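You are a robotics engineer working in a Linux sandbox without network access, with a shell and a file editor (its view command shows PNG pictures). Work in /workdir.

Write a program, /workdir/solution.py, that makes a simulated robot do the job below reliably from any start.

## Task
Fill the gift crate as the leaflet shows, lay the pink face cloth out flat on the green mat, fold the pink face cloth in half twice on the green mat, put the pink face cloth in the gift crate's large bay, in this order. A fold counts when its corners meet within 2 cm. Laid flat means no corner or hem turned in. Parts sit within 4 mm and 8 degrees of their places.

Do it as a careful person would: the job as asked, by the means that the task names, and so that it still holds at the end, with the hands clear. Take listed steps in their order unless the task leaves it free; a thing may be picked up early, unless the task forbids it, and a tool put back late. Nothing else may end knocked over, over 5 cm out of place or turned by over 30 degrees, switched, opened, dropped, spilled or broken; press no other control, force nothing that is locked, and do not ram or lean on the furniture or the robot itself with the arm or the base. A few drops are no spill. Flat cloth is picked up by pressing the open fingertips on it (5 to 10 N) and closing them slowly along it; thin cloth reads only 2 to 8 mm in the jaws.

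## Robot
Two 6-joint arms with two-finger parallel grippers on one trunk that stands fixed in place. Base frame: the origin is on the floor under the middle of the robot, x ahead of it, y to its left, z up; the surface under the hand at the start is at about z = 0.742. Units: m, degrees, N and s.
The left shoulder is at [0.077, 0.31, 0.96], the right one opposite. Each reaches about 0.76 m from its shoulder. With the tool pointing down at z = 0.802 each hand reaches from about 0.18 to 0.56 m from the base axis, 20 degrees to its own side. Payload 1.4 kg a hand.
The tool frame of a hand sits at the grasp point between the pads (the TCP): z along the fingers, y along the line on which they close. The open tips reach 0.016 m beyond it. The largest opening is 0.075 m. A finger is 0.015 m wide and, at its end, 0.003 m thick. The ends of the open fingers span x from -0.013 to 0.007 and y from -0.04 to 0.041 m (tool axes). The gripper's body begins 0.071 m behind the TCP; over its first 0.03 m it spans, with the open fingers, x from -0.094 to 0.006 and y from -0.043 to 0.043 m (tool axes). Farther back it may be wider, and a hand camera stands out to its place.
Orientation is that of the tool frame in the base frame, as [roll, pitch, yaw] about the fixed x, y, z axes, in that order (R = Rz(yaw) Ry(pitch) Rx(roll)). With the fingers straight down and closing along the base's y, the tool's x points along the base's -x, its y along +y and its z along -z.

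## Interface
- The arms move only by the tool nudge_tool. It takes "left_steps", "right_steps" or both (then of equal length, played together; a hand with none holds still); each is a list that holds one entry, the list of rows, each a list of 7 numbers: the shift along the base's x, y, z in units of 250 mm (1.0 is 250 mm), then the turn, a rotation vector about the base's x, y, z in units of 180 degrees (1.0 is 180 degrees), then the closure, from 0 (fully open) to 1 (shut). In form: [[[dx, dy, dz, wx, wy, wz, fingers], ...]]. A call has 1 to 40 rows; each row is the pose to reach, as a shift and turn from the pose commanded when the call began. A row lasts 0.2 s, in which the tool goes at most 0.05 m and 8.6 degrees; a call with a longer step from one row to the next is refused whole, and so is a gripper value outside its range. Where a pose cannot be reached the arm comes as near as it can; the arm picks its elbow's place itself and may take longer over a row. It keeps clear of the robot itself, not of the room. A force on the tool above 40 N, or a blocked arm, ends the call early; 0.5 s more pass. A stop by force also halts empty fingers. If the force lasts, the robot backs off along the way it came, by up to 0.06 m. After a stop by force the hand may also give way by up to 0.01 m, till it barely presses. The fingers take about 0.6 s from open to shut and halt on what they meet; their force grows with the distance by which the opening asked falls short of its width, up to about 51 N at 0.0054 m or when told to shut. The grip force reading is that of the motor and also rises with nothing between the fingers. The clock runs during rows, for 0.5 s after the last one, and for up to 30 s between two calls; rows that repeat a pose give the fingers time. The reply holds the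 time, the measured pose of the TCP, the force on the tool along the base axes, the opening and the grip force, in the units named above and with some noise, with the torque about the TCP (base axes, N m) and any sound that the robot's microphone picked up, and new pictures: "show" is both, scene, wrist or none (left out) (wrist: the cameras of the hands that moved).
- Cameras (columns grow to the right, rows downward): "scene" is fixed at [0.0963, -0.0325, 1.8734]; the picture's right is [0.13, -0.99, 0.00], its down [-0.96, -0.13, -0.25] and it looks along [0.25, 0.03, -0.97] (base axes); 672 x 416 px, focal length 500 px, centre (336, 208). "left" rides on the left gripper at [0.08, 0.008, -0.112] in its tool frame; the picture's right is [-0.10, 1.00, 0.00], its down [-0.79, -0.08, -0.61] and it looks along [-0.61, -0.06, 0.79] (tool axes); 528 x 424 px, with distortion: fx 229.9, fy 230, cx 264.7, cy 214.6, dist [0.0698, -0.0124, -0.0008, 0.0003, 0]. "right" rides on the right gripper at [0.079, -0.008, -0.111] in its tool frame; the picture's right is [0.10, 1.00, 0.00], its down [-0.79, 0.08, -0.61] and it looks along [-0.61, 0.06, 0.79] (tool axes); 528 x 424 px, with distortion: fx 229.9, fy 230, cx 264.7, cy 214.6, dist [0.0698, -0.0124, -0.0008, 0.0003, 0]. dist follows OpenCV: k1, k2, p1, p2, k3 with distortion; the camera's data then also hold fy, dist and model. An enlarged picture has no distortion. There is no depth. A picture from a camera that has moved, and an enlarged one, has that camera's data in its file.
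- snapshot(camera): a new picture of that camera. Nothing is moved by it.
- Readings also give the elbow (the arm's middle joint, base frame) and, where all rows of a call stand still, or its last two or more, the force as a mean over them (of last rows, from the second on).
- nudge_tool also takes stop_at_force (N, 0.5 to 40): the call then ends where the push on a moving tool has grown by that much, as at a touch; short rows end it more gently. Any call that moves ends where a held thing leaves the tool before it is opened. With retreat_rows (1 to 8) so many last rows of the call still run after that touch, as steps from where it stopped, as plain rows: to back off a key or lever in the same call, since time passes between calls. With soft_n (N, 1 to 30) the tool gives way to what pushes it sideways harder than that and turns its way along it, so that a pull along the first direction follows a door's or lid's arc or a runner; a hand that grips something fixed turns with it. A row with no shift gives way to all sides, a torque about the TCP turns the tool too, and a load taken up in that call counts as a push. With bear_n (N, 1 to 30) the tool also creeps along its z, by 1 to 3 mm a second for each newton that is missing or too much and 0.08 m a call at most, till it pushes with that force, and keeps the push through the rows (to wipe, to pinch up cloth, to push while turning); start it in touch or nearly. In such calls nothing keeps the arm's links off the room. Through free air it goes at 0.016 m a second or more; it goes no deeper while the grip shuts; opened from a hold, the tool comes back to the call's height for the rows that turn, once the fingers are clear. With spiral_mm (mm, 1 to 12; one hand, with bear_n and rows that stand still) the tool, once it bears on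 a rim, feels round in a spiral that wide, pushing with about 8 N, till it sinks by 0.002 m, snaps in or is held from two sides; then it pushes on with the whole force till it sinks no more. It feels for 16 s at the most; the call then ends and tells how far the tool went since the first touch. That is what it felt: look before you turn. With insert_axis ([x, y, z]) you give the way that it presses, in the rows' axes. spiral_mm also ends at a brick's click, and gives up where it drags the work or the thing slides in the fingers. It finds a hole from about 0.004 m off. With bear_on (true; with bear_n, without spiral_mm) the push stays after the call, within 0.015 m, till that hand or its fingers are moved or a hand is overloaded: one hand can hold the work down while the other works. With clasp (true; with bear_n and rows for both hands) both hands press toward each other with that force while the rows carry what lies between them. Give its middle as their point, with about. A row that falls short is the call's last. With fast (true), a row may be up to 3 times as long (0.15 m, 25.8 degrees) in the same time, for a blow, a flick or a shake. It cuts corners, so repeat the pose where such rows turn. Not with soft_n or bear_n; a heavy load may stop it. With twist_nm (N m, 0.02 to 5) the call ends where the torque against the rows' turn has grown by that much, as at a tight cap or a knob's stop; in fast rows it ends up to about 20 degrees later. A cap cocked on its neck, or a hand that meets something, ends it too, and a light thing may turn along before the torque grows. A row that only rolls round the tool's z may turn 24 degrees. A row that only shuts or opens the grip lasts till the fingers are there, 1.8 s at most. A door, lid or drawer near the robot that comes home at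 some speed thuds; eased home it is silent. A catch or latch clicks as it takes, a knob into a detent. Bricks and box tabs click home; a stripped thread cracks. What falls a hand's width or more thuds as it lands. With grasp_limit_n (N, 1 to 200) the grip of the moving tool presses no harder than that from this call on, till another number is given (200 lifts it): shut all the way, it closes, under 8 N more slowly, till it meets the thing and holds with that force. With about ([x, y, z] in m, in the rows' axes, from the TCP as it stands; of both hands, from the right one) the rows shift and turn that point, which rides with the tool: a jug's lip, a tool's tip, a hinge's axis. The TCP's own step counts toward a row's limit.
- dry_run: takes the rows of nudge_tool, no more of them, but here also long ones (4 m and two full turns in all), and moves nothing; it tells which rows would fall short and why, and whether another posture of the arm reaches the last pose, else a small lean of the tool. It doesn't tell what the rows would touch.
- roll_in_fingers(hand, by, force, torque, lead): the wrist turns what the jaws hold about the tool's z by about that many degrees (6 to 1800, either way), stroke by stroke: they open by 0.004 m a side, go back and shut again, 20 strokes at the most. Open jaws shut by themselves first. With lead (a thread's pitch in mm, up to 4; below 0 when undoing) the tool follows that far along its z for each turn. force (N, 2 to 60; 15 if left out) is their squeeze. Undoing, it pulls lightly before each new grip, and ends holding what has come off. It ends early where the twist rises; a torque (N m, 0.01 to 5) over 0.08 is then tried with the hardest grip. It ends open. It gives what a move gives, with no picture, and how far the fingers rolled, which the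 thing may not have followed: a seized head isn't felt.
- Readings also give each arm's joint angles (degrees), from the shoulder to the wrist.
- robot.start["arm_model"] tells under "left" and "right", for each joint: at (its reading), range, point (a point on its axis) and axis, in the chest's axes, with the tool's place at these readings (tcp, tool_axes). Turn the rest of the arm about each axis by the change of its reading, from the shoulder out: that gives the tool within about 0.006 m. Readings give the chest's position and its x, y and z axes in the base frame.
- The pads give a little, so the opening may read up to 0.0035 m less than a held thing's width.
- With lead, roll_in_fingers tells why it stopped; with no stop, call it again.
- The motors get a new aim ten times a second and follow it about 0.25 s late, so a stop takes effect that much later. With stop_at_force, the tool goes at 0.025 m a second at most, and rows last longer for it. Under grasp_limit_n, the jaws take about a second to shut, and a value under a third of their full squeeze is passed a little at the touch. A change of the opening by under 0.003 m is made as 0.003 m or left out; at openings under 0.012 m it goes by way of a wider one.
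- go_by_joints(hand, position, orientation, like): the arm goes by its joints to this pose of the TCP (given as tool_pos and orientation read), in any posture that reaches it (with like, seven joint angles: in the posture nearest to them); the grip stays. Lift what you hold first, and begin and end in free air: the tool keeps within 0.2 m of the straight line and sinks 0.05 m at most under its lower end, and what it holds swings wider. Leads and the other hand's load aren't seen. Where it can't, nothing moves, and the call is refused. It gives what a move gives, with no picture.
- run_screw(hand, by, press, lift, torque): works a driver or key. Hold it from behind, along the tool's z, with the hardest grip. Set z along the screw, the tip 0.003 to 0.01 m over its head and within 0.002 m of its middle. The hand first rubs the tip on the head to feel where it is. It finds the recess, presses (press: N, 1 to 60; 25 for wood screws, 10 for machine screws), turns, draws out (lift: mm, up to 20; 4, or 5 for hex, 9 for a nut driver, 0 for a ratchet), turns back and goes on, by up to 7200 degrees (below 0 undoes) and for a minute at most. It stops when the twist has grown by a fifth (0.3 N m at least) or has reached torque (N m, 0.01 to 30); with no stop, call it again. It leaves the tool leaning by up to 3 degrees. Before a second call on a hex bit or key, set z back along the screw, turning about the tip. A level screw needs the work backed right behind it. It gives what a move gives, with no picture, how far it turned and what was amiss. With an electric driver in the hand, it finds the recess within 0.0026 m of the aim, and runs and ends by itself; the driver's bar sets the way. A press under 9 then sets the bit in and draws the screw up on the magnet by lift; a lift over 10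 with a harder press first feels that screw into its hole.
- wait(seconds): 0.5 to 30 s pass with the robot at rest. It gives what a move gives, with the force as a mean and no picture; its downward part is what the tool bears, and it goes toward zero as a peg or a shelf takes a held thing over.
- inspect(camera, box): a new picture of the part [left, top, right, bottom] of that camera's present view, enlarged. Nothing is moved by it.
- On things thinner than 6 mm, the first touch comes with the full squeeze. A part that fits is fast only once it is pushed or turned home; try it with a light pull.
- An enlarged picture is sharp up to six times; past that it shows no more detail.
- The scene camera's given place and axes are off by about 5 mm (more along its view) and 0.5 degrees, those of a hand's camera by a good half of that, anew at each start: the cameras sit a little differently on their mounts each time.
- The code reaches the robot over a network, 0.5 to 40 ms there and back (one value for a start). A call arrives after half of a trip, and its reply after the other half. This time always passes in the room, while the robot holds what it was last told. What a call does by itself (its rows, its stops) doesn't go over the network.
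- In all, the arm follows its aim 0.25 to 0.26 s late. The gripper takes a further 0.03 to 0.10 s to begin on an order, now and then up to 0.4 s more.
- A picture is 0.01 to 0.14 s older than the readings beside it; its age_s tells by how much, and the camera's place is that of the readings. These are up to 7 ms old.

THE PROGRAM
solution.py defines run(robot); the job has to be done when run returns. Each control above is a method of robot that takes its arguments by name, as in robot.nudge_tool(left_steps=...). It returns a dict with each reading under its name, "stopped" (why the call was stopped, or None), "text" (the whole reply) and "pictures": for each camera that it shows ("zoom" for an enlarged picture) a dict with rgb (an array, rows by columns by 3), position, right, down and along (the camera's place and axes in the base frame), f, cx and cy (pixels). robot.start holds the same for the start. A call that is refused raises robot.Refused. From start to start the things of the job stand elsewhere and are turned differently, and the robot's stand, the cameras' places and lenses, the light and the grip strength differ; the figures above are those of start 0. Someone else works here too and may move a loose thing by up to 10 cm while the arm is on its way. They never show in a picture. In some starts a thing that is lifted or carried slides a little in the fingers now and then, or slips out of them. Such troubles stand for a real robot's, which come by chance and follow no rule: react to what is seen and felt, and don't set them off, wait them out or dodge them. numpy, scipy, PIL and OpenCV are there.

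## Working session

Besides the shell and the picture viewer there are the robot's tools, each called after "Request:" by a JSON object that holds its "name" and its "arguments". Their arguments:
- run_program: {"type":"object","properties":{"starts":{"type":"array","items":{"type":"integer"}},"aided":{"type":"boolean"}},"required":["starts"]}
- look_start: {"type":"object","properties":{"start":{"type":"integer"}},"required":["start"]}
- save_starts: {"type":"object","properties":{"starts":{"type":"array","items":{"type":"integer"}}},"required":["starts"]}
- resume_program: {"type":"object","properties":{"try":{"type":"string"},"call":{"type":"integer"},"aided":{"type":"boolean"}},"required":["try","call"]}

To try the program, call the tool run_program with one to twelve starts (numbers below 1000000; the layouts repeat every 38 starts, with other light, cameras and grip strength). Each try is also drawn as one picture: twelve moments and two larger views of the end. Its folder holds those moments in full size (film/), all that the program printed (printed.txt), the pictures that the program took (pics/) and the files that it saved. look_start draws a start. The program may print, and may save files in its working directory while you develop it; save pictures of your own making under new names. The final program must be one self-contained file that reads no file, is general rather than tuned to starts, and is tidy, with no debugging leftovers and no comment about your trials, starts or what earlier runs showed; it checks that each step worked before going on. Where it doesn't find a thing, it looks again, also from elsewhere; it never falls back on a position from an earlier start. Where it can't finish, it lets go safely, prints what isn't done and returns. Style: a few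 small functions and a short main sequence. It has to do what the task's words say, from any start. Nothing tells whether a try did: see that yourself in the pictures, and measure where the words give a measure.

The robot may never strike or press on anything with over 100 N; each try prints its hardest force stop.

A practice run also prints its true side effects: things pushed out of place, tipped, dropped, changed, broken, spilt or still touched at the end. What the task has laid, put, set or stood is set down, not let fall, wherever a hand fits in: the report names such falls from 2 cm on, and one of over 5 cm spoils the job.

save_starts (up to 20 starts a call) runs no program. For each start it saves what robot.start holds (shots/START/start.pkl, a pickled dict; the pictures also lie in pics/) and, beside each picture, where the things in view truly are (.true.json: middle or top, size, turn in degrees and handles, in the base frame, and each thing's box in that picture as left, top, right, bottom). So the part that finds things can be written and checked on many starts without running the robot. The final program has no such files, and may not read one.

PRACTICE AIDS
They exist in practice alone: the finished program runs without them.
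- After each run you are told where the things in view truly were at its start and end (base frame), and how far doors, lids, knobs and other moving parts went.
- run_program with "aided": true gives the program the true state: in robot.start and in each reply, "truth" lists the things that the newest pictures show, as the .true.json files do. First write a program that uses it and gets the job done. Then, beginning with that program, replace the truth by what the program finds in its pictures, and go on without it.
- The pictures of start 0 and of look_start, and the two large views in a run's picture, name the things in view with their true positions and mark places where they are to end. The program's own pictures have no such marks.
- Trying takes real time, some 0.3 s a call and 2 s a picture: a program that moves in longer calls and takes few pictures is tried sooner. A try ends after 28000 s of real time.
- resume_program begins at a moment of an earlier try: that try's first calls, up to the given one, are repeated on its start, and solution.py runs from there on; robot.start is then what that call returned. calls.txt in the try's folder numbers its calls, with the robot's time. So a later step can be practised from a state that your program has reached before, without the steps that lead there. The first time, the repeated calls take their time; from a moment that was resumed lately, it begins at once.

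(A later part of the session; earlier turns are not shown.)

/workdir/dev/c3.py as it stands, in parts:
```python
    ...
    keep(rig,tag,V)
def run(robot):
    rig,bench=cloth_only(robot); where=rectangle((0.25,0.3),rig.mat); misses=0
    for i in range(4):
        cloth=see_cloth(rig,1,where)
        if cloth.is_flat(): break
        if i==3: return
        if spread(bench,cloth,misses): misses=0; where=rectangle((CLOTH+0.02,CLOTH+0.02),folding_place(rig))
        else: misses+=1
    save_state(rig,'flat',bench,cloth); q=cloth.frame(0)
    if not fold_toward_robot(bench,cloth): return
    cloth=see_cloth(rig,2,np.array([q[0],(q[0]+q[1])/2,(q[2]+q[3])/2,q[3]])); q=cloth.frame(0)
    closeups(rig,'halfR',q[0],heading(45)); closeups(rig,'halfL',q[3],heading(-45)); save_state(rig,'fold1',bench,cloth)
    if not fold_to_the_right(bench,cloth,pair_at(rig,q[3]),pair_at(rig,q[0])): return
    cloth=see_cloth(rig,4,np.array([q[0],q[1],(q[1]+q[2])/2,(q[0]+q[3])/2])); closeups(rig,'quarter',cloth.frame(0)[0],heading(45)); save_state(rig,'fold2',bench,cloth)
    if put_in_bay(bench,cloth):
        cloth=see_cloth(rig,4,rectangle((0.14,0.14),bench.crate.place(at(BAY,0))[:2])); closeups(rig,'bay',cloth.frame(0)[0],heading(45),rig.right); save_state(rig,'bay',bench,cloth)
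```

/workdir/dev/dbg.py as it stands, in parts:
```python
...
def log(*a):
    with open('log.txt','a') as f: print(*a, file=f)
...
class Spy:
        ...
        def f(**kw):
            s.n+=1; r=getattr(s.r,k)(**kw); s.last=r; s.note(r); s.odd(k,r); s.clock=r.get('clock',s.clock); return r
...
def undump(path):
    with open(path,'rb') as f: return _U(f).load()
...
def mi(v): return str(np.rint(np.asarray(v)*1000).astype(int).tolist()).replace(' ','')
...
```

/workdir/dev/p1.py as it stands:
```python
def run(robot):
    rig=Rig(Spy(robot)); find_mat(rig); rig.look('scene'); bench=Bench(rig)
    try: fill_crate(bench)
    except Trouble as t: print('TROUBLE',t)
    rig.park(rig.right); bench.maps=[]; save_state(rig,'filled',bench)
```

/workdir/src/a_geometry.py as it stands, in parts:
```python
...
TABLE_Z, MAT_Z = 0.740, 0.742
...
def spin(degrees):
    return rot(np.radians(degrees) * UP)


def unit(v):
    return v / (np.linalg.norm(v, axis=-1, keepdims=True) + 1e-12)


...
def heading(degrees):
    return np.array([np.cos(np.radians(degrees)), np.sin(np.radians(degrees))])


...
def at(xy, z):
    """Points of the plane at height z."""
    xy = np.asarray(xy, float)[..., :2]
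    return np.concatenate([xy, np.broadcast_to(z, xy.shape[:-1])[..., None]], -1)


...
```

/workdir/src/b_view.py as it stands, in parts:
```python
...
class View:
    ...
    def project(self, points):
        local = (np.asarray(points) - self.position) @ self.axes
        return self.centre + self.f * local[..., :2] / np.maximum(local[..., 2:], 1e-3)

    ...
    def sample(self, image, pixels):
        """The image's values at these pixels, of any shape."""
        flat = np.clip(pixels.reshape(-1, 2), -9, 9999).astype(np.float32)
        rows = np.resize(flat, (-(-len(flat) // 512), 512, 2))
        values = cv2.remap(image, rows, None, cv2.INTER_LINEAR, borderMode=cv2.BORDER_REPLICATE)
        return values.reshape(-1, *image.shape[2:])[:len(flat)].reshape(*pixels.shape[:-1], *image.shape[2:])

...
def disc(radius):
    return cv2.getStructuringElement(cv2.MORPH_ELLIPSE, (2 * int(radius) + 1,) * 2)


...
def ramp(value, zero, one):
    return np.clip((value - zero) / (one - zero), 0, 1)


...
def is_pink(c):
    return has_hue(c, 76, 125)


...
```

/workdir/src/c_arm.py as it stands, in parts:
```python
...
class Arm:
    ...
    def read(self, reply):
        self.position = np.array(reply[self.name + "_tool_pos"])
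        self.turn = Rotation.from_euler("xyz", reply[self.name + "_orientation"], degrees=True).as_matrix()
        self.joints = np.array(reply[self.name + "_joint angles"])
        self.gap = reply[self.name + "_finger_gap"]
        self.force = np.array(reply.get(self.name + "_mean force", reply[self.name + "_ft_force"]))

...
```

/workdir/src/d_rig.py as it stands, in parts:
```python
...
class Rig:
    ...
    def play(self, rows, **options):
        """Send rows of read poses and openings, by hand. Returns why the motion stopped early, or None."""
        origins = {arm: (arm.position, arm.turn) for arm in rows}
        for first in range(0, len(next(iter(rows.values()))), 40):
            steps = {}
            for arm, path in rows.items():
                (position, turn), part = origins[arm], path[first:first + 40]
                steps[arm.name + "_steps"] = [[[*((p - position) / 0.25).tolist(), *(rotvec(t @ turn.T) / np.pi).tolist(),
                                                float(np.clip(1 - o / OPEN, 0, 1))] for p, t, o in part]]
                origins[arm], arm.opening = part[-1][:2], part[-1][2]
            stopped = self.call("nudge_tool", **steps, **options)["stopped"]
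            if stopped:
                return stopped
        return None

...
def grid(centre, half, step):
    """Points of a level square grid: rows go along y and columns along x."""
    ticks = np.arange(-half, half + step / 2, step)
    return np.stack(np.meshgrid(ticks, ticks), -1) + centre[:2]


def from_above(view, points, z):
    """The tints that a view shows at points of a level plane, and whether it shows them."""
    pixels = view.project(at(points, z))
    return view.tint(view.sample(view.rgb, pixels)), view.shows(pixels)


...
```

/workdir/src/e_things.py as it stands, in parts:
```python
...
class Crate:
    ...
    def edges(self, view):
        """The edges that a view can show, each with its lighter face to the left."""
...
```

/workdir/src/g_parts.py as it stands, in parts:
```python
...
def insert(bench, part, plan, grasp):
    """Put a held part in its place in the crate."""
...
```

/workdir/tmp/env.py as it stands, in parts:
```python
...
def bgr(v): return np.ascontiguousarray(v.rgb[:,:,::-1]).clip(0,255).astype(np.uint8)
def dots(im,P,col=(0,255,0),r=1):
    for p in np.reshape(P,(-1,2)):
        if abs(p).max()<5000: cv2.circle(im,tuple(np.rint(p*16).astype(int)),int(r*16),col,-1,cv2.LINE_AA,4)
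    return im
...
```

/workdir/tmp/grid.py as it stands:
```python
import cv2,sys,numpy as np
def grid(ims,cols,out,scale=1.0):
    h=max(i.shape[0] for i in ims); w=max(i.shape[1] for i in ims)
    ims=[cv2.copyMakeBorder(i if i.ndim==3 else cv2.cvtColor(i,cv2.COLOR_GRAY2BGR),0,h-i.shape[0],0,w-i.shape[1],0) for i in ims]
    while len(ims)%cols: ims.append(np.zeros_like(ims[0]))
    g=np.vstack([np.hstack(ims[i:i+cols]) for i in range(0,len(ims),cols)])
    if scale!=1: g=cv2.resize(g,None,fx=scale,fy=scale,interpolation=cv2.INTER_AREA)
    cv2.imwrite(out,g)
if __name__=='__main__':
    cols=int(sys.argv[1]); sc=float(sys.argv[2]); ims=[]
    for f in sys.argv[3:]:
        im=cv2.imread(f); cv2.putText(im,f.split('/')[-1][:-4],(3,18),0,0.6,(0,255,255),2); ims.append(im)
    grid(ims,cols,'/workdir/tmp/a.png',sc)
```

```bash
cd /workdir; python3 - <<'E'
p='src/d_rig.py'; s=open(p).read()
s=s.replace('''        origins = {arm: (arm.position, arm.turn) for arm in rows}
        for first in range(0, len(next(iter(rows.values()))), 40):
            steps = {}
            for arm, path in rows.items():
                (position, turn), part = origins[arm], path[first:first + 40]
''','''        origins, count = {arm: (arm.position, arm.turn) for arm in rows}, max(map(len, rows.values()))
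        for first in range(0, count, 40):
            steps = {}
            for arm, path in rows.items():
                (position, turn), part = origins[arm], (path + path[-1:] * (count - len(path)))[first:first + 40]
''')
open(p,'w').write(s)
E
cat >> dev/dbg.py <<'E'
def guarded(main):
    def run(robot):
        try: main(robot)
        except Exception as e:
            import traceback; log(traceback.format_exc()); print('EXC',repr(e)[:200],[f'{f.name}:{f.lineno}' for f in traceback.extract_tb(e.__traceback__)[1:]])
    return run
E
sed -i 's/^def run(robot):/@guarded\ndef run(robot):/' dev/c3.py dev/p1.py
cat tmp/R; tmp/R 037 '' 200 | grep -v "^ *$" | head -120
```

```text
#!/bin/bash
# compact cloth summary of a run
for d in /workdir/runs/$1_start*; do echo "== ${d##*start}"; grep -E "${2:-CLOTH|shut|moved|TEXT|TUNE|scoop|opened}" $d/log.txt | sed -e 's/.*CLOTH \([0-9.]*\) *\([A-Z]*\).*| open/C \1 \2/' -e 's/ c1\[[-0-9,]*\]//' -e 's/ f\[[-0-9,]*\]//g' -e 's/top //' -e 's/ [lr] \[[-0-9]*,[-0-9]*,\([0-9]*\)\] gap/ \1:/g' -e 's/nudge_tool//' -e 's/^\(C 0.3[0-9]*\).*/\1/' -e 's/ shut stopped in row . (.* hand): the force on the tool changed by as muc/ shut/' | cut -c1-${3:-120} | awk '{ if ($1=="C") print b $0; if ($1=="C") b=""; else b=b $0 " ;" } END {if (b!="") print b}'; done
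== 1
C 0.306
 shut  747:5.3 746:3.4 ;C 1.048  1.0 0.753 d [265,378,260,257,358,259]
  TEXT 57  right hand out of reach, approached as far as the arm can: row 16 (row 16: the arm would meet the other arm; short by 0.018 m and 1.0 degrees) ;  TEXT 63  left hand out of reach, approached as far as the arm can: row 1 (row 1: the arm would meet the other arm; short by 0.009 m and 0.0 degrees) ;  TEXT 64  left hand out of reach, approached as far as the arm can: row 1 (row 1: the arm would meet the other arm; short by 0.008 m and 0.0 degrees) ;  TEXT 65  left hand out of reach, approached as far as the arm can: row 1 (row 1: the arm would meet the other arm; short by 0.016 m and 0.0 degrees) ; shut  746:0.0 746:3.0 ;  TEXT 70  right hand out of reach, approached as far as the arm can: row 5 (row 5: the arm would meet the other arm; short by 0.004 m and 0.0 degrees) ;  TEXT 71  right hand out of reach, approached as far as the arm can: row 1 (row 1: the arm would meet the other arm; short by 0.034 m and 0.0 degrees) ;  TEXT 75  left hand out of reach, approached as far as the arm can: row 16 (row 16: the arm would meet the other arm; short by 0.014 m and 5.0 degrees) ;C 1.041  0.99 0.756 d [265,378,264,248,356,260]
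 shut  746:4.6 745:4.2 ;C 1.055 FLAT 1.0 0.752 d [266,374,266,258,368,259]
 shut  747:3.4 747:4.2 ;
== 13
C 0.316
 shut  747:4.1 748:3.2 ;C 1.061 FLAT 1.0 0.753 d [265,376,261,263,367,261]
 shut  744:3.6 746:3.4 ;
== 14
C 0.335
 shut  743:5.6 747:3.1 ;C 1.068 FLAT 1.0 0.75 d [267,376,261,262,367,260]
 shut  746:4.2 747:3.9 ;
== 17
C 0.343
 shut  743:4.1 748:4.4 ;  TEXT 37  left hand out of reach, approached as far as the arm can: row 1 (row 1: the arm can't take that pose from this posture; short by 0.0 m and 3.0 degrees) ;C 1.066 FLAT 1.0 0.751 d [267,375,261,261,369,262]
 shut  745:4.1 745:3.7 ;C 0.538  0.52 0.76 30[4,-11] 21[2,3] 01[25,267] 32[27,253]
 shut  749:6.8 ;C 0.260  0.28 0.775 30[7,-18] 21[0,2] 01[-4,23] 32[3,3] MAX 23
156   291 scoop 29.99999999977196 ; shut  750:10.5 ;C 0.235  0.24 0.794 30[6,-20] 21[-7,3] 01[-18,33] 32[-5,10] MAX 38
== 23
C 0.362
 shut  746:4.2 747:2.6 ;C 1.072 FLAT 1.0 0.755 d [268,377,262,259,367,263]
 shut  744:4.0 746:3.6 ;  TEXT 77  left hand out of reach, approached as far as the arm can: row 2 (row 2: the arm would meet the robot's body; short by 0.017 m and 0.0 degrees) | right hand out of reach, approached as far a ;C 0.534  0.5 0.76 30[2,-10] 21[2,0] 01[-1,267] 32[-1,257]
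 shut  748:7.6 ;C 0.261  0.26 0.772 30[0,-14] 21[0,0] 01[6,16] 32[6,2] MAX 17
156   286 scoop 29.99999999976836 ; shut  751:10.6 ;C 0.242  0.24 0.787 30[0,-18] 21[0,-6] 01[4,15] 32[4,3] MAX 21
== 33
C 0.338
 shut  747:4.3 747:4.3 ;C 1.068 FLAT 1.0 0.752 d [266,372,263,262,371,260]
  TEXT 62  left hand out of reach, approached as far as the arm can: row 20 (row 20: the arm can't take that pose from this posture; short by 0.022 m and 2.0 degrees) ; shut  749:0.0 748:3.9 ;
== 5
C 0.331
 shut  746:4.3 748:3.2 ;C 1.075 FLAT 1.0 0.752 d [268,374,262,261,371,263]
 shut  745:4.2 747:3.7 ;
== 9
C 0.328
  TEXT 35  stopped in row 11 (left hand): the held thing left the tool; the commanded pose is now the measured one ; shut  746:3.8 747:2.5 ;C 1.056 FLAT 1.0 0.751 d [268,378,266,260,367,259]
 shut  744:3.6 748:3.4 ;C 0.543  0.52 0.76 30[2,-16] 21[14,-6] 01[-6,267] 32[-18,257]
 shut  748:4.6 ;C 0.280  0.28 0.778 30[-4,-8] 21[12,-7] 01[13,11] 32[-3,10] MAX 18
159   303 scoop 29.999999999773777 ; shut  752:11.0 ;C 0.250  0.25 0.784 30[-3,-9] 21[8,-10] 01[9,9] 32[-2,10] MAX 19
```

```bash
cd /workdir; cat tmp/env.py | head -40; ls runs/037_start9 | grep -v "^[vs]" | tr '\n' ' '; cat > tmp/k1.py <<'E'
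import sys; sys.path.insert(0,'tmp')
from env import *
import glob
ims=[]
for f in sys.argv[2:]:
    mat,off,V,c=undump(f)
    for v in (V[1::2] if len(V)>1 else V):
        im=bgr(v).copy()
        for i,p in enumerate(v.project(c)): cv2.circle(im,tuple(np.rint(p).astype(int)),3,[(0,0,255),(0,255,0),(255,0,0),(0,255,255)][i],-1)
        ims.append(cv2.resize(im,(528,424)))
n=int(sys.argv[1]); ims+=[ims[0]*0]*(-len(ims)%n)
cv2.imwrite('tmp/a.png',np.vstack([np.hstack(ims[i:i+n]) for i in range(0,len(ims),n)]))
E
python3 tmp/k1.py 4 runs/037_start{9,17,23}/k*_{quarter,bay}.pkl
```

```text
import glob,json,sys,pickle
sys.path.insert(0,'/workdir/tmp')
for f in sorted(glob.glob('/workdir/src/*.py')): exec(compile(open(f).read(),f,'exec'))
exec(open('/workdir/dev/dbg.py').read())
from grid import grid as montage
def true(s):
    T={}
    for c in ('scene','left','right'):
        for t in json.load(open(f'/workdir/shots/{s}/pics/000_{c}.true.json'))['things']: T[t['name']]=t
    return T
def bgr(v): return np.ascontiguousarray(v.rgb[:,:,::-1]).clip(0,255).astype(np.uint8)
def dots(im,P,col=(0,255,0),r=1):
    for p in np.reshape(P,(-1,2)):
        if abs(p).max()<5000: cv2.circle(im,tuple(np.rint(p*16).astype(int)),int(r*16),col,-1,cv2.LINE_AA,4)
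    return im
def survey(s):
    rig,V=undump(f'/workdir/runs/019_start{s}/survey.pkl'); m=at(rig.mat,MAT_Z)
    for c,v,j in V: v.rgb=v.rgb.astype(np.float32); v.position=m+(v.position-m)*1.0102
    T=true(s); off=rig.mat-(np.array(T["gift crate's large bay"]['top'][:2])+[-0.019,0.325])
    return rig,V,T,off
bay.pkl c022.pkl c022.png c058.pkl c058.png c097.pkl c097.png c149.pkl c149.png c190.pkl c190.png calls.txt film film.png flat.pkl fold1.pkl fold2.pkl k074_servo.pkl k076_servo.pkl k107_halfR.pkl k118_halfL.pkl k129_servo.pkl k159_quarter.pkl k200_bay.pkl log.txt pics printed.txt 
```

View /workdir/tmp/a.png

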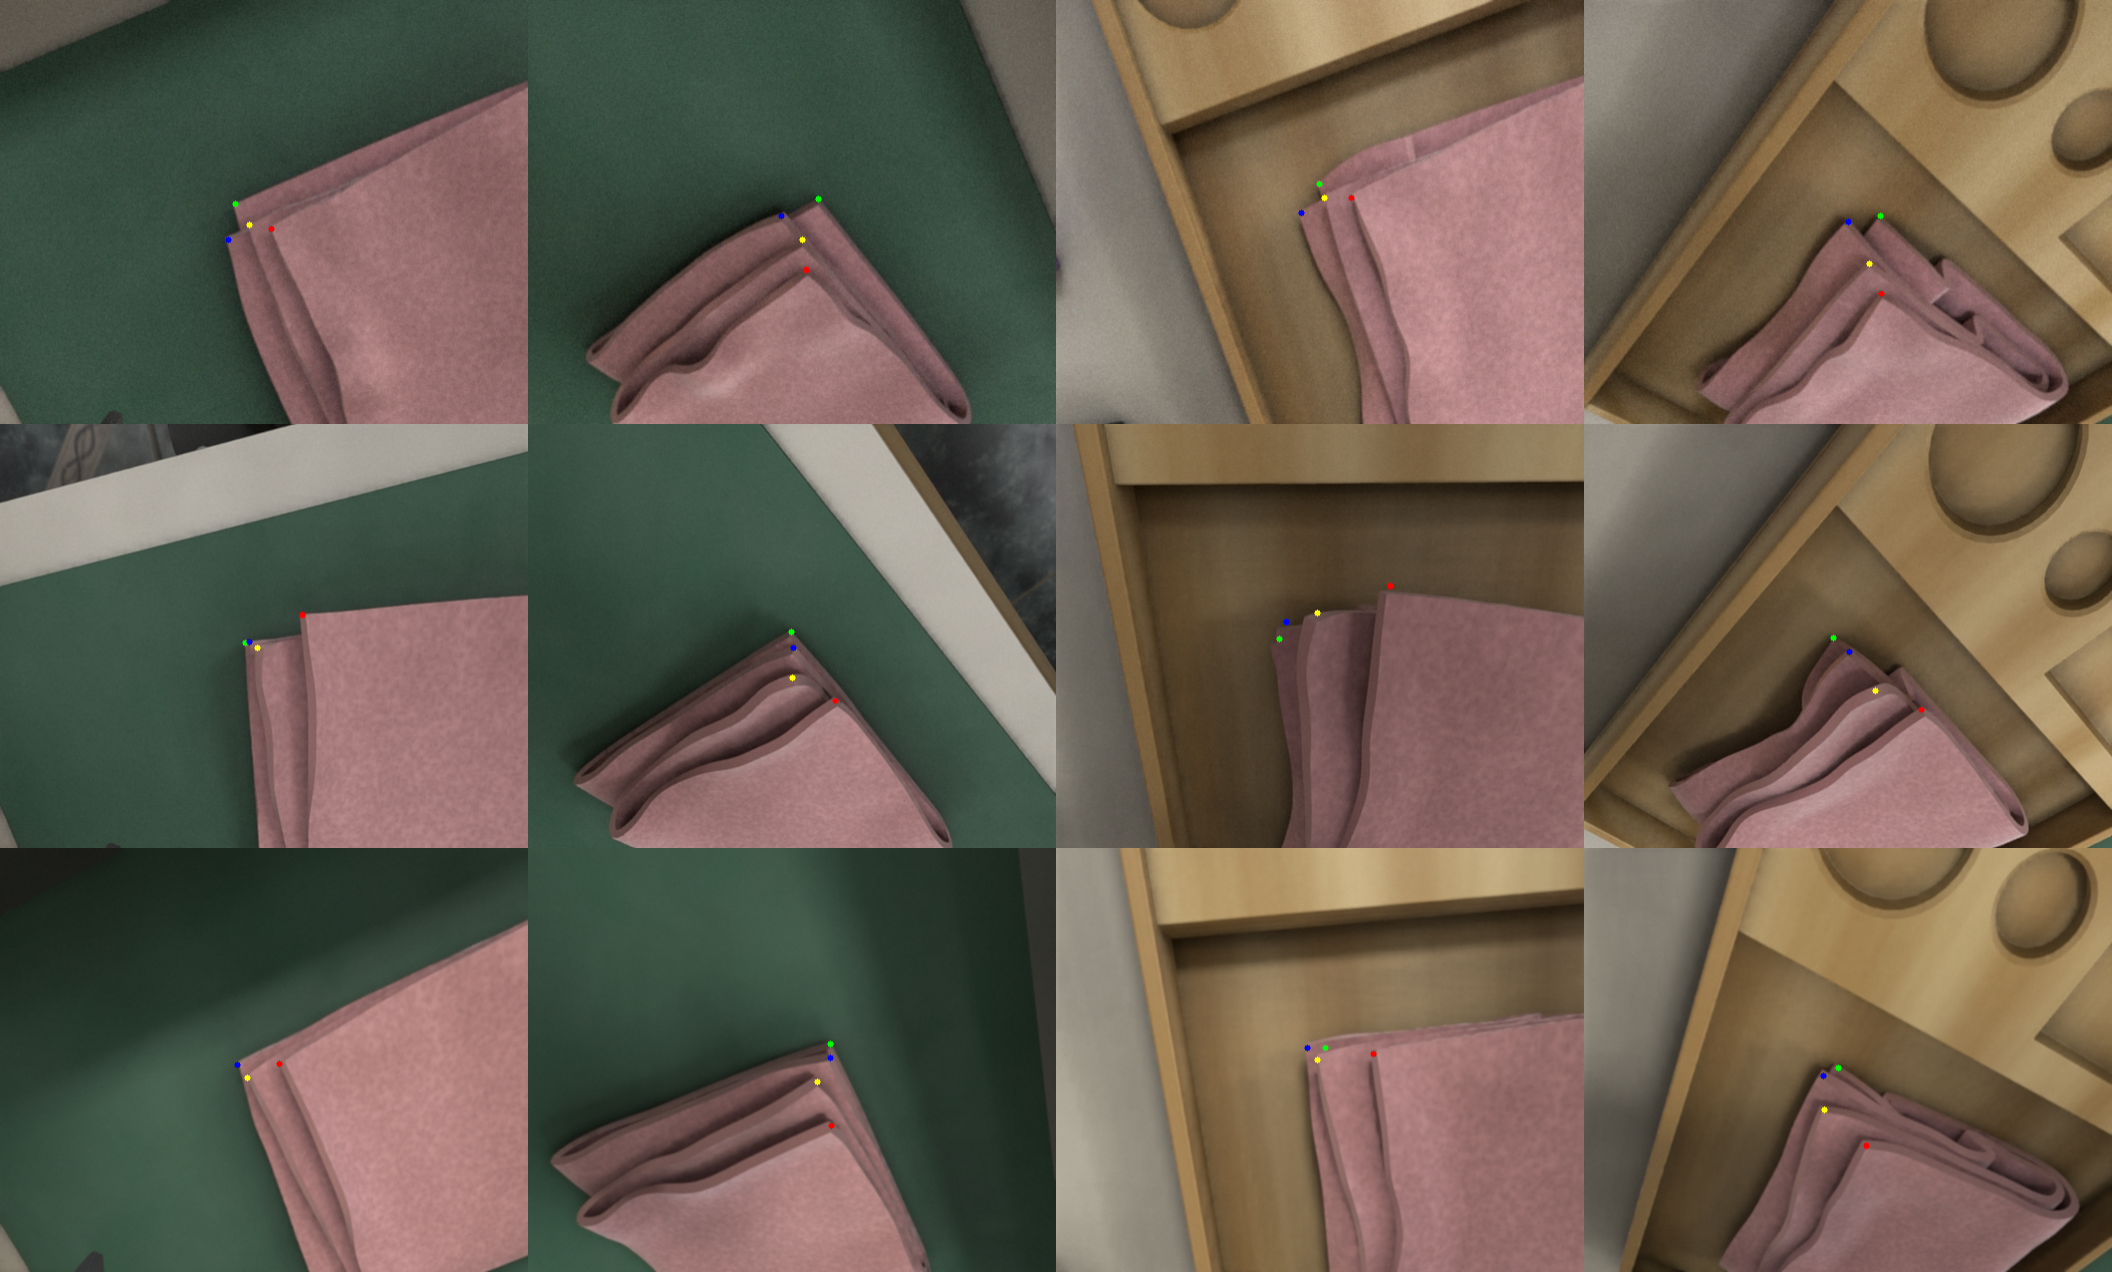

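```bash
cd /workdir; sed -n '/STATE fold2/,$p' runs/037_start17/log.txt | cut -c1-200; sed -n '/STATE fold2/,$p' runs/037_start23/log.txt | cut -c1-200; ls runs/037_start17/s*.png; python3 tmp/grid.py 3 0.8 $(ls runs/037_start17/s*.png | tail -3) $(ls runs/037_start23/s*.png | tail -3)
```

```text
STATE fold2 call 156
156   291 scoop 29.99999999977196
 touch  r [393,-154,749] f[-3,-1,1] gap59.8
 shut  r [398,-128,750] f[-3,-3,6] gap10.5
 draw  r [504,-129,887] f[-6,1,0] gap10.5
  film hang 0.13 0.918 30[5,-10] 21[-9,2] 01[-27,36] 32[-13,24] c1[465,-161] MAX 45
 draw  r [497,-379,843] f[-6,2,-1] gap10.2
 draw  r [499,-418,761] f[-5,3,3] gap10.2
  film bay 0.21 0.796 30[7,-15] 21[-4,-1] 01[-22,29] 32[-11,15] c1[456,-445] MAX 36
172   314 roll [31]
  film open 0.23 0.795 30[5,-17] 21[-6,3] 01[-17,33] 32[-6,13] c1[449,-452] MAX 37
183   329 CLOTH 0.235  [115,124,129,121] [170,176] mid [23,-321] | open 0.24 top 0.794 30[6,-20] 21[-7,3] 01[-18,33] 32[-5,10] c1[449,-456] MAX 38
STATE bay call 193
STATE fold2 call 156
156   286 scoop 29.99999999976836
 touch  r [293,-177,749] f[2,0,3] gap60.4
 shut  r [290,-150,751] f[1,-1,4] gap10.6
 draw  r [360,-152,886] f[-3,0,-1] gap10.4
  film hang 0.12 0.92 30[-3,-15] 21[-11,6] 01[-11,39] 32[-3,18] c1[315,-188] MAX 41
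 draw  r [351,-423,843] f[1,0,1] gap10.4
 draw  r [354,-463,762] f[-2,2,3] gap10.4
  film bay 0.2 0.797 30[-3,-18] 21[-1,-5] 01[2,24] 32[0,11] c1[305,-488] MAX 29
173   310 roll [31]
  film open 0.24 0.789 30[-1,-17] 21[-2,-6] 01[4,15] 32[5,4] c1[293,-492] MAX 22
184   326 CLOTH 0.242  [124,120,132,120] [177,174] mid [25,-318] | open 0.24 top 0.787 30[0,-18] 21[0,-6] 01[4,15] 32[4,3] c1[292,-496] MAX 21
STATE bay call 194
runs/037_start17/s01_open.png
runs/037_start17/s02_fold1.png
runs/037_start17/s03_open.png
runs/037_start17/s04_fold2.png
runs/037_start17/s05_open.png
runs/037_start17/s06_hang.png
runs/037_start17/s07_bay.png
runs/037_start17/s08_open.png
```

View /workdir/tmp/a.png

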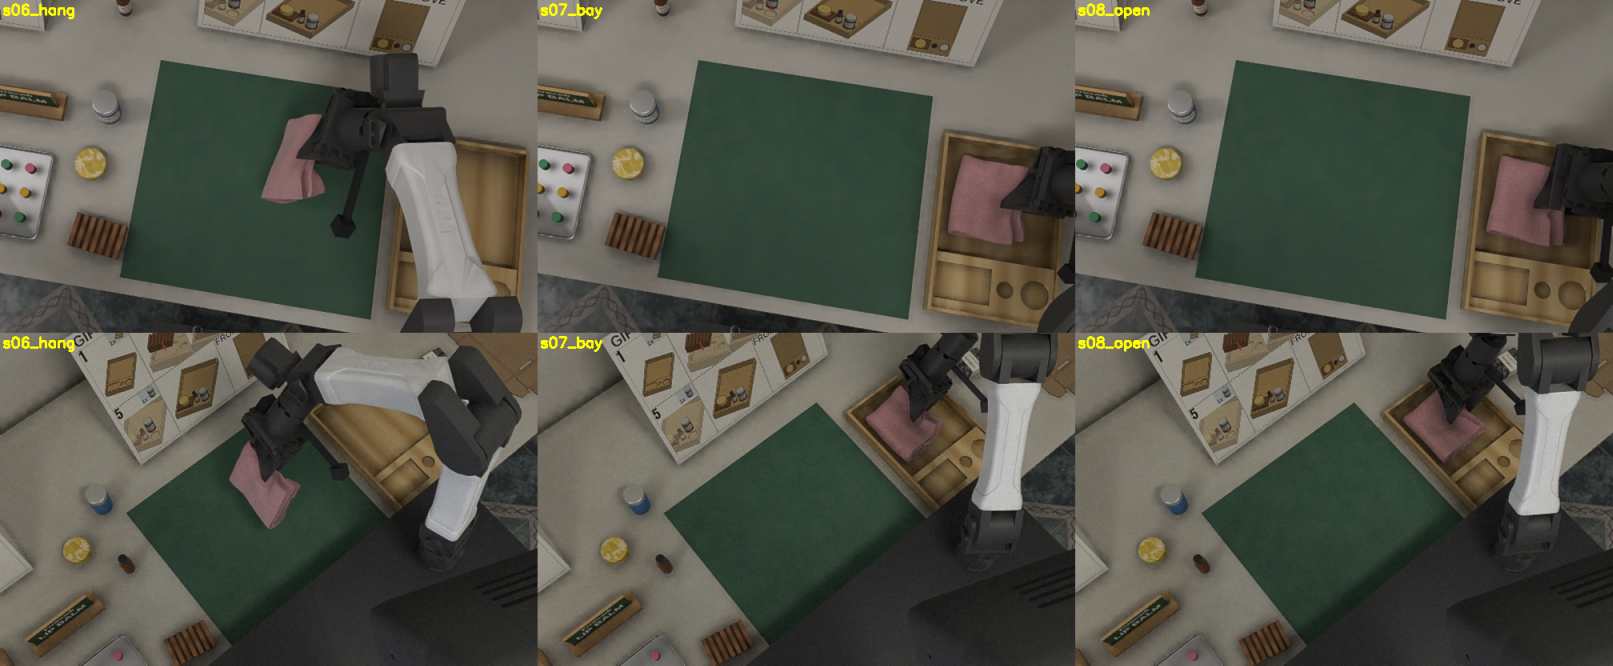

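```bash
cd /workdir; python3 tmp/k1.py 5 runs/037_start{9,17,23}/k*_servo.pkl runs/037_start{1,13,14}/k*_servo.pkl; cp tmp/a.png tmp/b.png; python3 tmp/k1.py 4 runs/037_start{9,17,23}/k*_half?.pkl; python3 - <<'E'
import cv2
for n in 'ab':
    im=cv2.imread(f'/workdir/tmp/{n}.png'); cv2.imwrite(f'/workdir/tmp/{n}.png',cv2.resize(im,None,fx=0.72,fy=0.72,interpolation=cv2.INTER_AREA))
E
sed -n 1,140p src/b_view.py
```

```text
# ---------------------------------------------------------------- pictures

@dataclass
class View:
    """A picture without distortion, its camera's pose, the colour of the table, and a mask of what is hidden."""
    rgb: np.ndarray
    position: np.ndarray
    axes: np.ndarray
    f: float
    centre: np.ndarray
    white: np.ndarray = None
    hidden: np.ndarray = None

    def project(self, points):
        local = (np.asarray(points) - self.position) @ self.axes
        return self.centre + self.f * local[..., :2] / np.maximum(local[..., 2:], 1e-3)

    def rays(self, pixels):
        return at((np.asarray(pixels) - self.centre) / self.f, 1.0) @ self.axes.T

    def on_plane(self, pixels, z):
        rays = self.rays(pixels)
        return self.position + rays * (z - self.position[2]) / np.minimum(rays[..., 2:], -1e-3)

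    def sample(self, image, pixels):
        """The image's values at these pixels, of any shape."""
        flat = np.clip(pixels.reshape(-1, 2), -9, 9999).astype(np.float32)
        rows = np.resize(flat, (-(-len(flat) // 512), 512, 2))
        values = cv2.remap(image, rows, None, cv2.INTER_LINEAR, borderMode=cv2.BORDER_REPLICATE)
        return values.reshape(-1, *image.shape[2:])[:len(flat)].reshape(*pixels.shape[:-1], *image.shape[2:])

    def shows(self, pixels):
        inside = ((pixels > 1) & (pixels < np.array(self.rgb.shape[1::-1]) - 2)).all(-1)
        return inside & (self.sample(self.hidden, pixels) == 0)

    def tint(self, rgb):
        """Log red/green, log blue/green and log brightness, all relative to the table."""
        return log_colour(rgb) - self.white

    def shifted(self, twist, pivot):
        turn = rot(twist[3:])
        return replace(self, position=pivot + twist[:3] + turn @ (self.position - pivot), axes=turn @ self.axes)

    def covered(self, pieces, margin):
        """A mask of what these convex bodies cover, grown by margin pixels."""
        mask = np.zeros(self.rgb.shape[:2], np.uint8)
        for piece in pieces:
            if ((piece - self.position) @ self.axes[:, 2]).max() > 0:
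                cv2.fillConvexPoly(mask, cv2.convexHull(np.int32(self.project(piece).clip(-9000, 9000).round())), 1)
        return cv2.dilate(mask, disc(margin))

    def without(self, pieces):
        return replace(self, hidden=self.hidden | self.covered(pieces, self.f / 100))


def disc(radius):
    return cv2.getStructuringElement(cv2.MORPH_ELLIPSE, (2 * int(radius) + 1,) * 2)


def log_colour(rgb):
    r, g, b = np.moveaxis(np.log(np.maximum(rgb, 0) + 4), -1, 0)
    return np.stack([r - g, b - g, g], -1)


def table_white(rgb, last):
    """The colour of the table: the bright, nearly grey part of a picture. Without one, the last known tint."""
    colour = log_colour(rgb[::4, ::4]).reshape(-1, 3)
    reach = 0.2 if last is None else 0.09
    tint = np.array([0.05, -0.11]) if last is None else last[:2]
    grey = colour[(length(colour[:, :2] - tint) < reach) & (colour[:, 2] > np.percentile(colour[:, 2], 60))
                  & (colour[:, 2] > 4.4) & (colour[:, 2] < 5.5)]
    if len(grey) > 0.04 * len(colour):
        return np.median(grey, 0)
    return np.r_[tint, 5.0 if last is None else last[2]]


def ramp(value, zero, one):
    return np.clip((value - zero) / (one - zero), 0, 1)


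def has_hue(c, low, high):
    """How surely a tint is coloured, with a hue in this range: 0 is yellowish green, 90 is red, -135 is blue."""
    hue = np.degrees(np.arctan2(c[..., 0], -c[..., 1]))
    return ramp(length(c[..., :2]), 0.1, 0.18) * ramp(hue, low - 3, low + 3) * ramp(hue, high + 3, high - 3)


def is_green(c):
    return ramp(c[..., 0], -0.1, -0.2) * ramp(c[..., 1], 0.12, 0.04)


def is_pink(c):
    return has_hue(c, 76, 125)


def is_yellow(c):
    return has_hue(c, -2, 21)


def is_wood(c):
    return has_hue(c, 20, 40)


def is_brown(c):
    return has_hue(c, 35, 68) * ramp(c[..., 2], -0.25, -0.45)


def is_blue(c):
    return has_hue(c, -170, -112)


def is_black(c):
    return ramp(length(c[..., :2]), 0.3, 0.2) * ramp(c[..., 2], -0.7, -1.0)


def is_table(c):
    return ramp(length(c[..., :2]), 0.16, 0.1) * ramp(c[..., 2], -0.9, -0.6)


def is_ground(c):
    return np.maximum(is_table(c), is_green(c))


@dataclass
class Fit:
    """Parameters that lay an outline on a picture's edges."""
    x: np.ndarray
    information: np.ndarray
    seen: np.ndarray
    met: np.ndarray
    score: float

    @property
    def share(self):
        return self.met.sum() / max(self.seen.sum(), 1)


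def edge_profiles(view, pixels, normals, reach, judge):
    """How much each place along each normal looks like the wanted edge: (n, 2 * reach + 1)."""
    steps = np.arange(-reach - 4, reach + 5)
```

View /workdir/tmp/b.png

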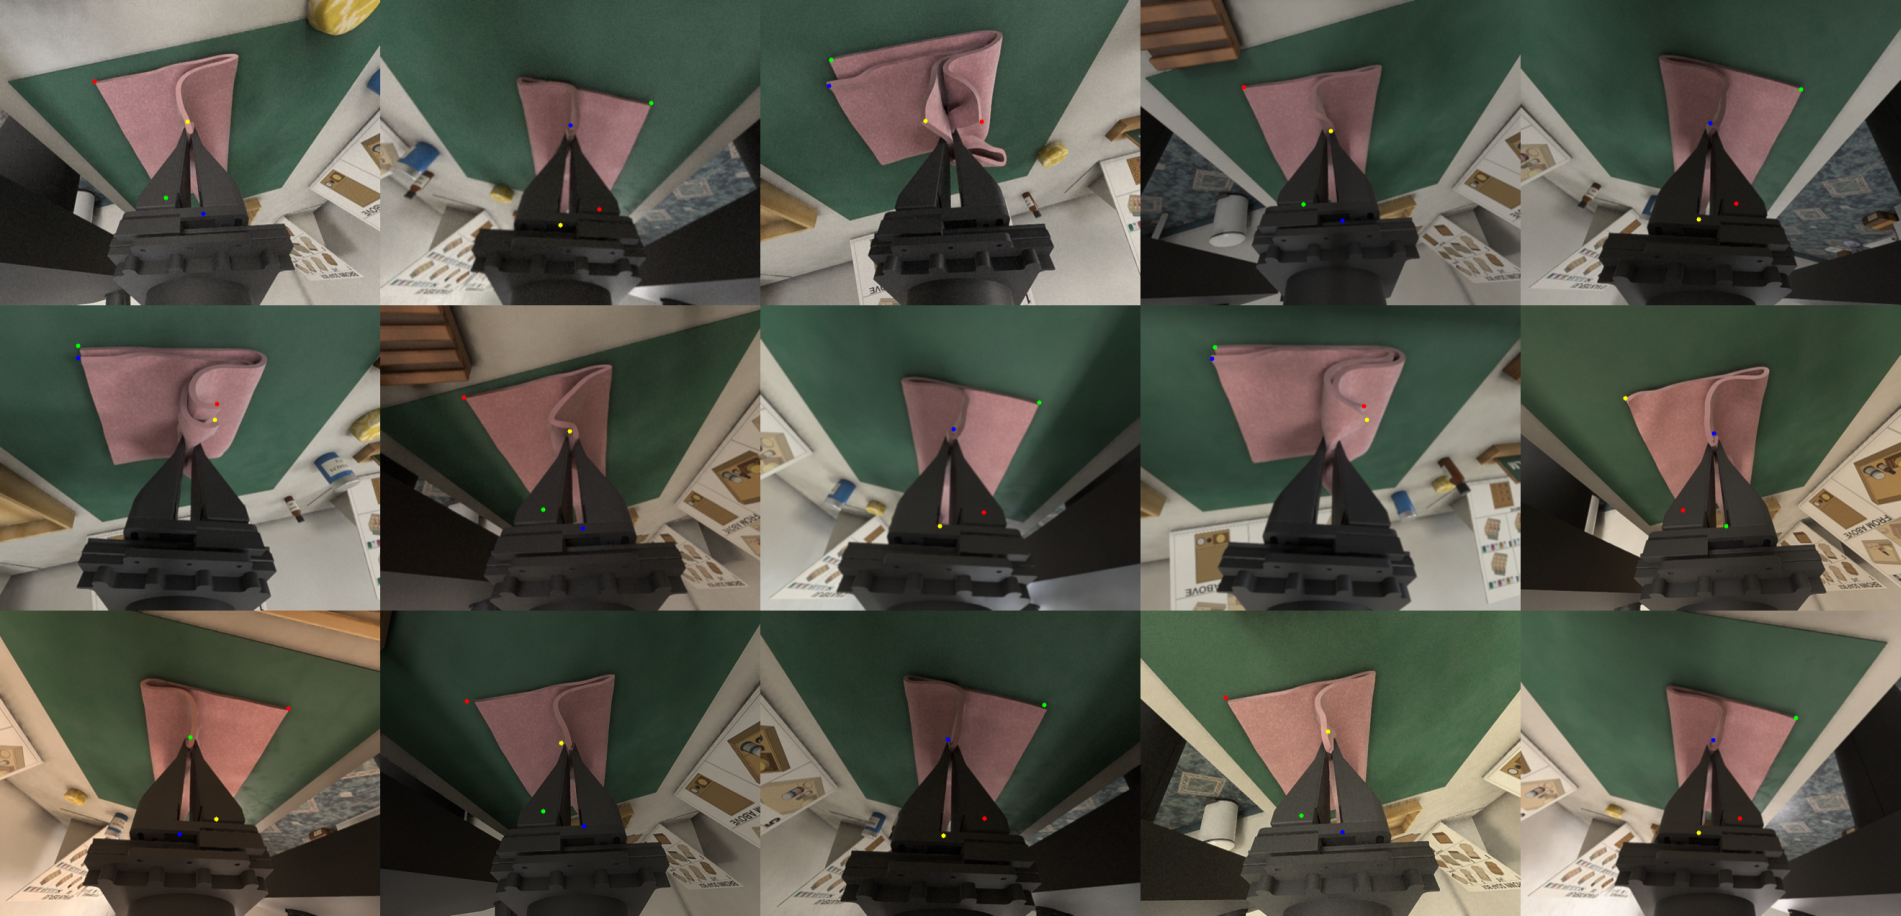

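View /workdir/tmp/a.png

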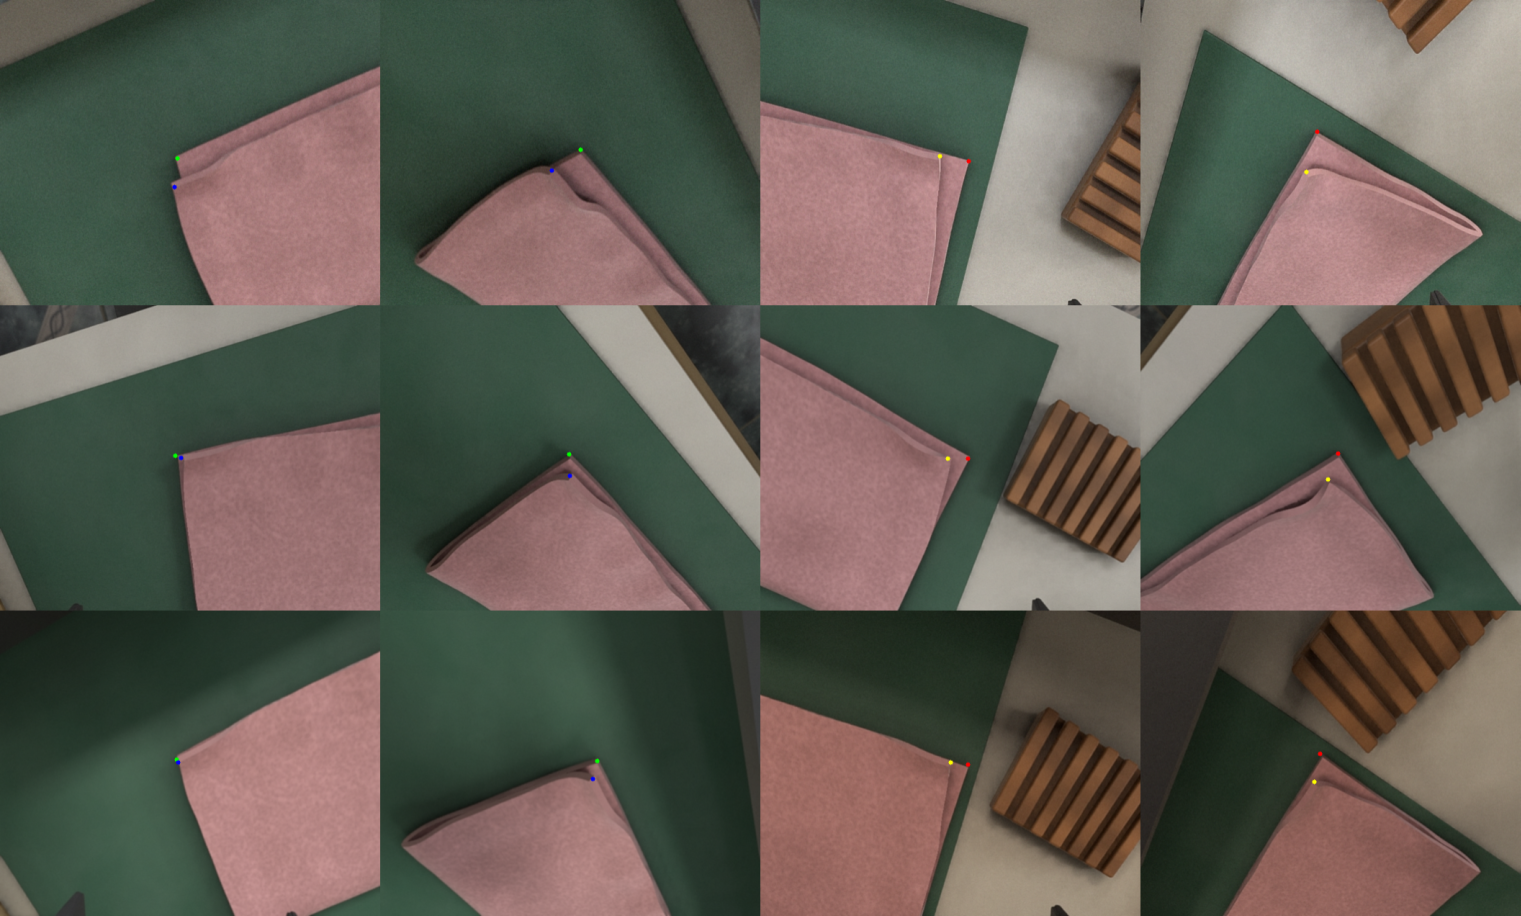

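```bash
cd /workdir; cat src/a_geometry.py | sed -n 1,95p | grep -n "^def \|^[A-Z_]* *[,=]" | cut -c1-150; cat > tmp/k2.py <<'E'
import sys; sys.path.insert(0,'tmp')
from env import *
FINE=0.0005
def corner_patch(view, place, outward, z):
    """The tints on a fine level grid round a corner; rows and columns run out over its two edges."""
    points = grid(np.array([-0.015, -0.015]), 0.045, FINE) @ spin(outward - 45)[:2, :2].T + place
    return points, *from_above(view, points, z)

def outermost(view, place, outward, z):
    points, tints, seen = corner_patch(view, place, outward, z)
    mask = cv2.morphologyEx(np.uint8((cv2.GaussianBlur(np.float32(is_pink(tints)), (0, 0), 1) > 0.5) & seen), cv2.MORPH_OPEN, disc(2))
    cells = np.argwhere(mask)
    return points, cells
def silhouette_tip(view, place, outward, z):
    points, cells = outermost(view, place, outward, z)
    reach = cells.sum(1)
    return points[tuple(cells[reach > reach.max() - 3].T)].mean(0)+0.001*heading(outward)
def silhouette_box(view, place, outward, z):
    points, cells = outermost(view, place, outward, z)
    reach = cells.sum(1)
    return points[tuple(cells[reach > reach.max() - 30].max(0))]

def top_corner(view, place, outward, z, dbg=None):
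    points, tints, _ = corner_patch(view, place, outward, z)
    shade = np.float32(tints[..., 2] + 1.0 * np.minimum(tints[..., 0], 0.25)+0.5*tints[...,0])
    scores = []
    for image in (shade, shade.T):
        slope = cv2.Sobel(cv2.GaussianBlur(image, (0, 0), 1.2, sigmaY=3), -1, 1, 0)
        slope = abs(slope - cv2.GaussianBlur(slope, (0, 0), 6, sigmaY=0.1))
        edge = ramp(slope / np.median(slope[:50, :50]), 3.5, 7)
        passed = np.pad(np.maximum.accumulate(edge, 1), ((0, 0), (3, 0)))[:, :-3]
        first = cv2.GaussianBlur(cv2.dilate(edge * (1 - passed), np.ones((1, 5))), (0, 0), 2, sigmaY=0.1)
        scores.append(cv2.boxFilter(first, -1, (1, 40), anchor=(0, 39)))
        if dbg is not None: dbg.append(edge)
    score = (scores[0] + 0.05) * (scores[1].T + 0.05)
    return points[np.unravel_index(score.argmax(), score.shape)], score.max()
if __name__=='__main__':
  ims=[]
  for f in sys.argv[1:]:
    mat,off,V,c=undump(f); tag=f.split('_')[-1][:-4]
    for v in V: v.rgb=v.rgb.astype(np.float32)
    if tag=='servo' or len(V)<4: continue
    outward=135 if tag=='halfL' else -135; layers=2 if 'half' in tag else 4
    d=c[:,:2]@heading(outward); mine=c[np.argsort(-d)[:layers]]; mine=mine[np.argsort(mine[:,2])]
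    R=spin(outward-45)[:2,:2]; place=R@(mine[:,:2]@R).max(0)
    zb=MAT_Z+0.003 if tag!='bay' else 0.748; zt=zb+(0.013 if layers==2 else 0.026)
    dbg=[]; top,sc=top_corner(V[1],place,outward,zt,dbg); bot=silhouette_tip(V[3],place,outward,zb); box=silhouette_box(V[1],place,outward,(zb+zt)/2)
    sight=[mi(unit(at(place,zb)-v.position)/10) for v in V[1::2]]
    print(f[5:],'top',mi(top-mine[-1,:2]),round(float(sc),2),'bot',mi(bot-mine[0,:2]),'box',mi(box-place),'z',mi(mine[:,2]-zb),*sight)
    P,t,_=corner_patch(V[1],place,outward,zt); im=np.ascontiguousarray(V[1].sample(V[1].rgb,V[1].project(at(P,zt)))[:,:,::-1].clip(0,255).astype(np.uint8))
    im=cv2.resize(np.hstack([im,np.uint8(255*np.dstack([dbg[0],dbg[1].T,0*dbg[0]]))]),None,fx=1.3,fy=1.3); px=lambda p:((p-P[0,0])@R)/FINE*1.3
    dots(im,px(mine[:,:2]),(0,255,255),2); dots(im,px(top),(255,0,0),2); ims.append(im)
  n=4; ims+=[ims[0]*0]*(-len(ims)%n)
  cv2.imwrite('tmp/a.png',np.vstack([np.hstack(ims[i:i+n]) for i in range(0,len(ims),n)]))
E
python3 tmp/k2.py runs/037_start*/k*.pkl
```

```text
11:TABLE_Z, MAT_Z = 0.740, 0.742
12:MAT_SIZE = np.array([0.38, 0.41])
13:UP = np.array([0.0, 0.0, 1.0])
14:TIP = 0.016  # from the grasp point to the fingertips
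15:OPEN = 0.075
24:def rot(vector):
28:def rotvec(matrix):
32:def spin(degrees):
36:def unit(v):
40:def length(v):
44:def wrap(degrees, period=360.0):
48:def bearing(v):
52:def heading(degrees):
56:def level(axes):
60:def at(xy, z):
66:def fingers_down(yaw, lean=0.0):
71:def rectangle(size, centre=(0, 0), yaw=0.0):
76:def polyline(corners, count, closed=True):
84:def ring(centre, radius, count, first=0.0, last=360.0):
91:def placed(edges, position, axes):
037_start17/k104_halfR.pkl top [3,1] 0.57 bot [0,1] box [0,-2] z [0,14] [-3,-3,-100] [40,36,-84]
037_start17/k115_halfL.pkl top [1,1] 0.35 bot [0,-1] box [-3,1] z [1,9] [-2,2,-100] [44,-32,-84]
037_start17/k156_quarter.pkl top [6,2] 0.39 bot [1,0] box [5,-3] z [0,8,21,23] [-4,-4,-100] [38,37,-85]
037_start17/k193_bay.pkl top [-1,21] 0.5 bot [0,1] box [8,-2] z [0,13,29,31] [10,-7,-99] [37,35,-86]
037_start23/k103_halfR.pkl top [1,3] 0.54 bot [0,-1] box [-3,-2] z [0,14] [-2,-1,-100] [23,48,-85]
037_start23/k114_halfL.pkl top [3,1] 0.5 bot [2,0] box [1,1] z [0,15] [-3,5,-100] [20,-29,-94]
037_start23/k156_quarter.pkl top [-1,5] 0.37 bot [0,-1] box [-1,-1] z [0,8,16,24] [-1,-2,-100] [20,48,-85]
037_start23/k194_bay.pkl top [-2,4] 0.4 bot [1,-3] box [-3,-1] z [0,9,22,31] [-3,-3,-100] [51,20,-84]
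037_start9/k107_halfR.pkl top [0,2] 0.45 bot [0,1] box [-2,-3] z [0,14] [-3,-7,-100] [35,43,-83]
037_start9/k118_halfL.pkl top [3,2] 0.62 bot [0,-1] box [0,0] z [0,14] [-1,1,-100] [27,-44,-86]
037_start9/k159_quarter.pkl top [-2,2] 0.37 bot [0,0] box [-1,-2] z [0,9,14,20] [-2,-5,-100] [32,42,-85]
037_start9/k200_bay.pkl top [-3,6] 0.57 bot [1,0] box [-5,-1] z [0,5,23,30] [-4,-1,-100] [42,34,-84]
```

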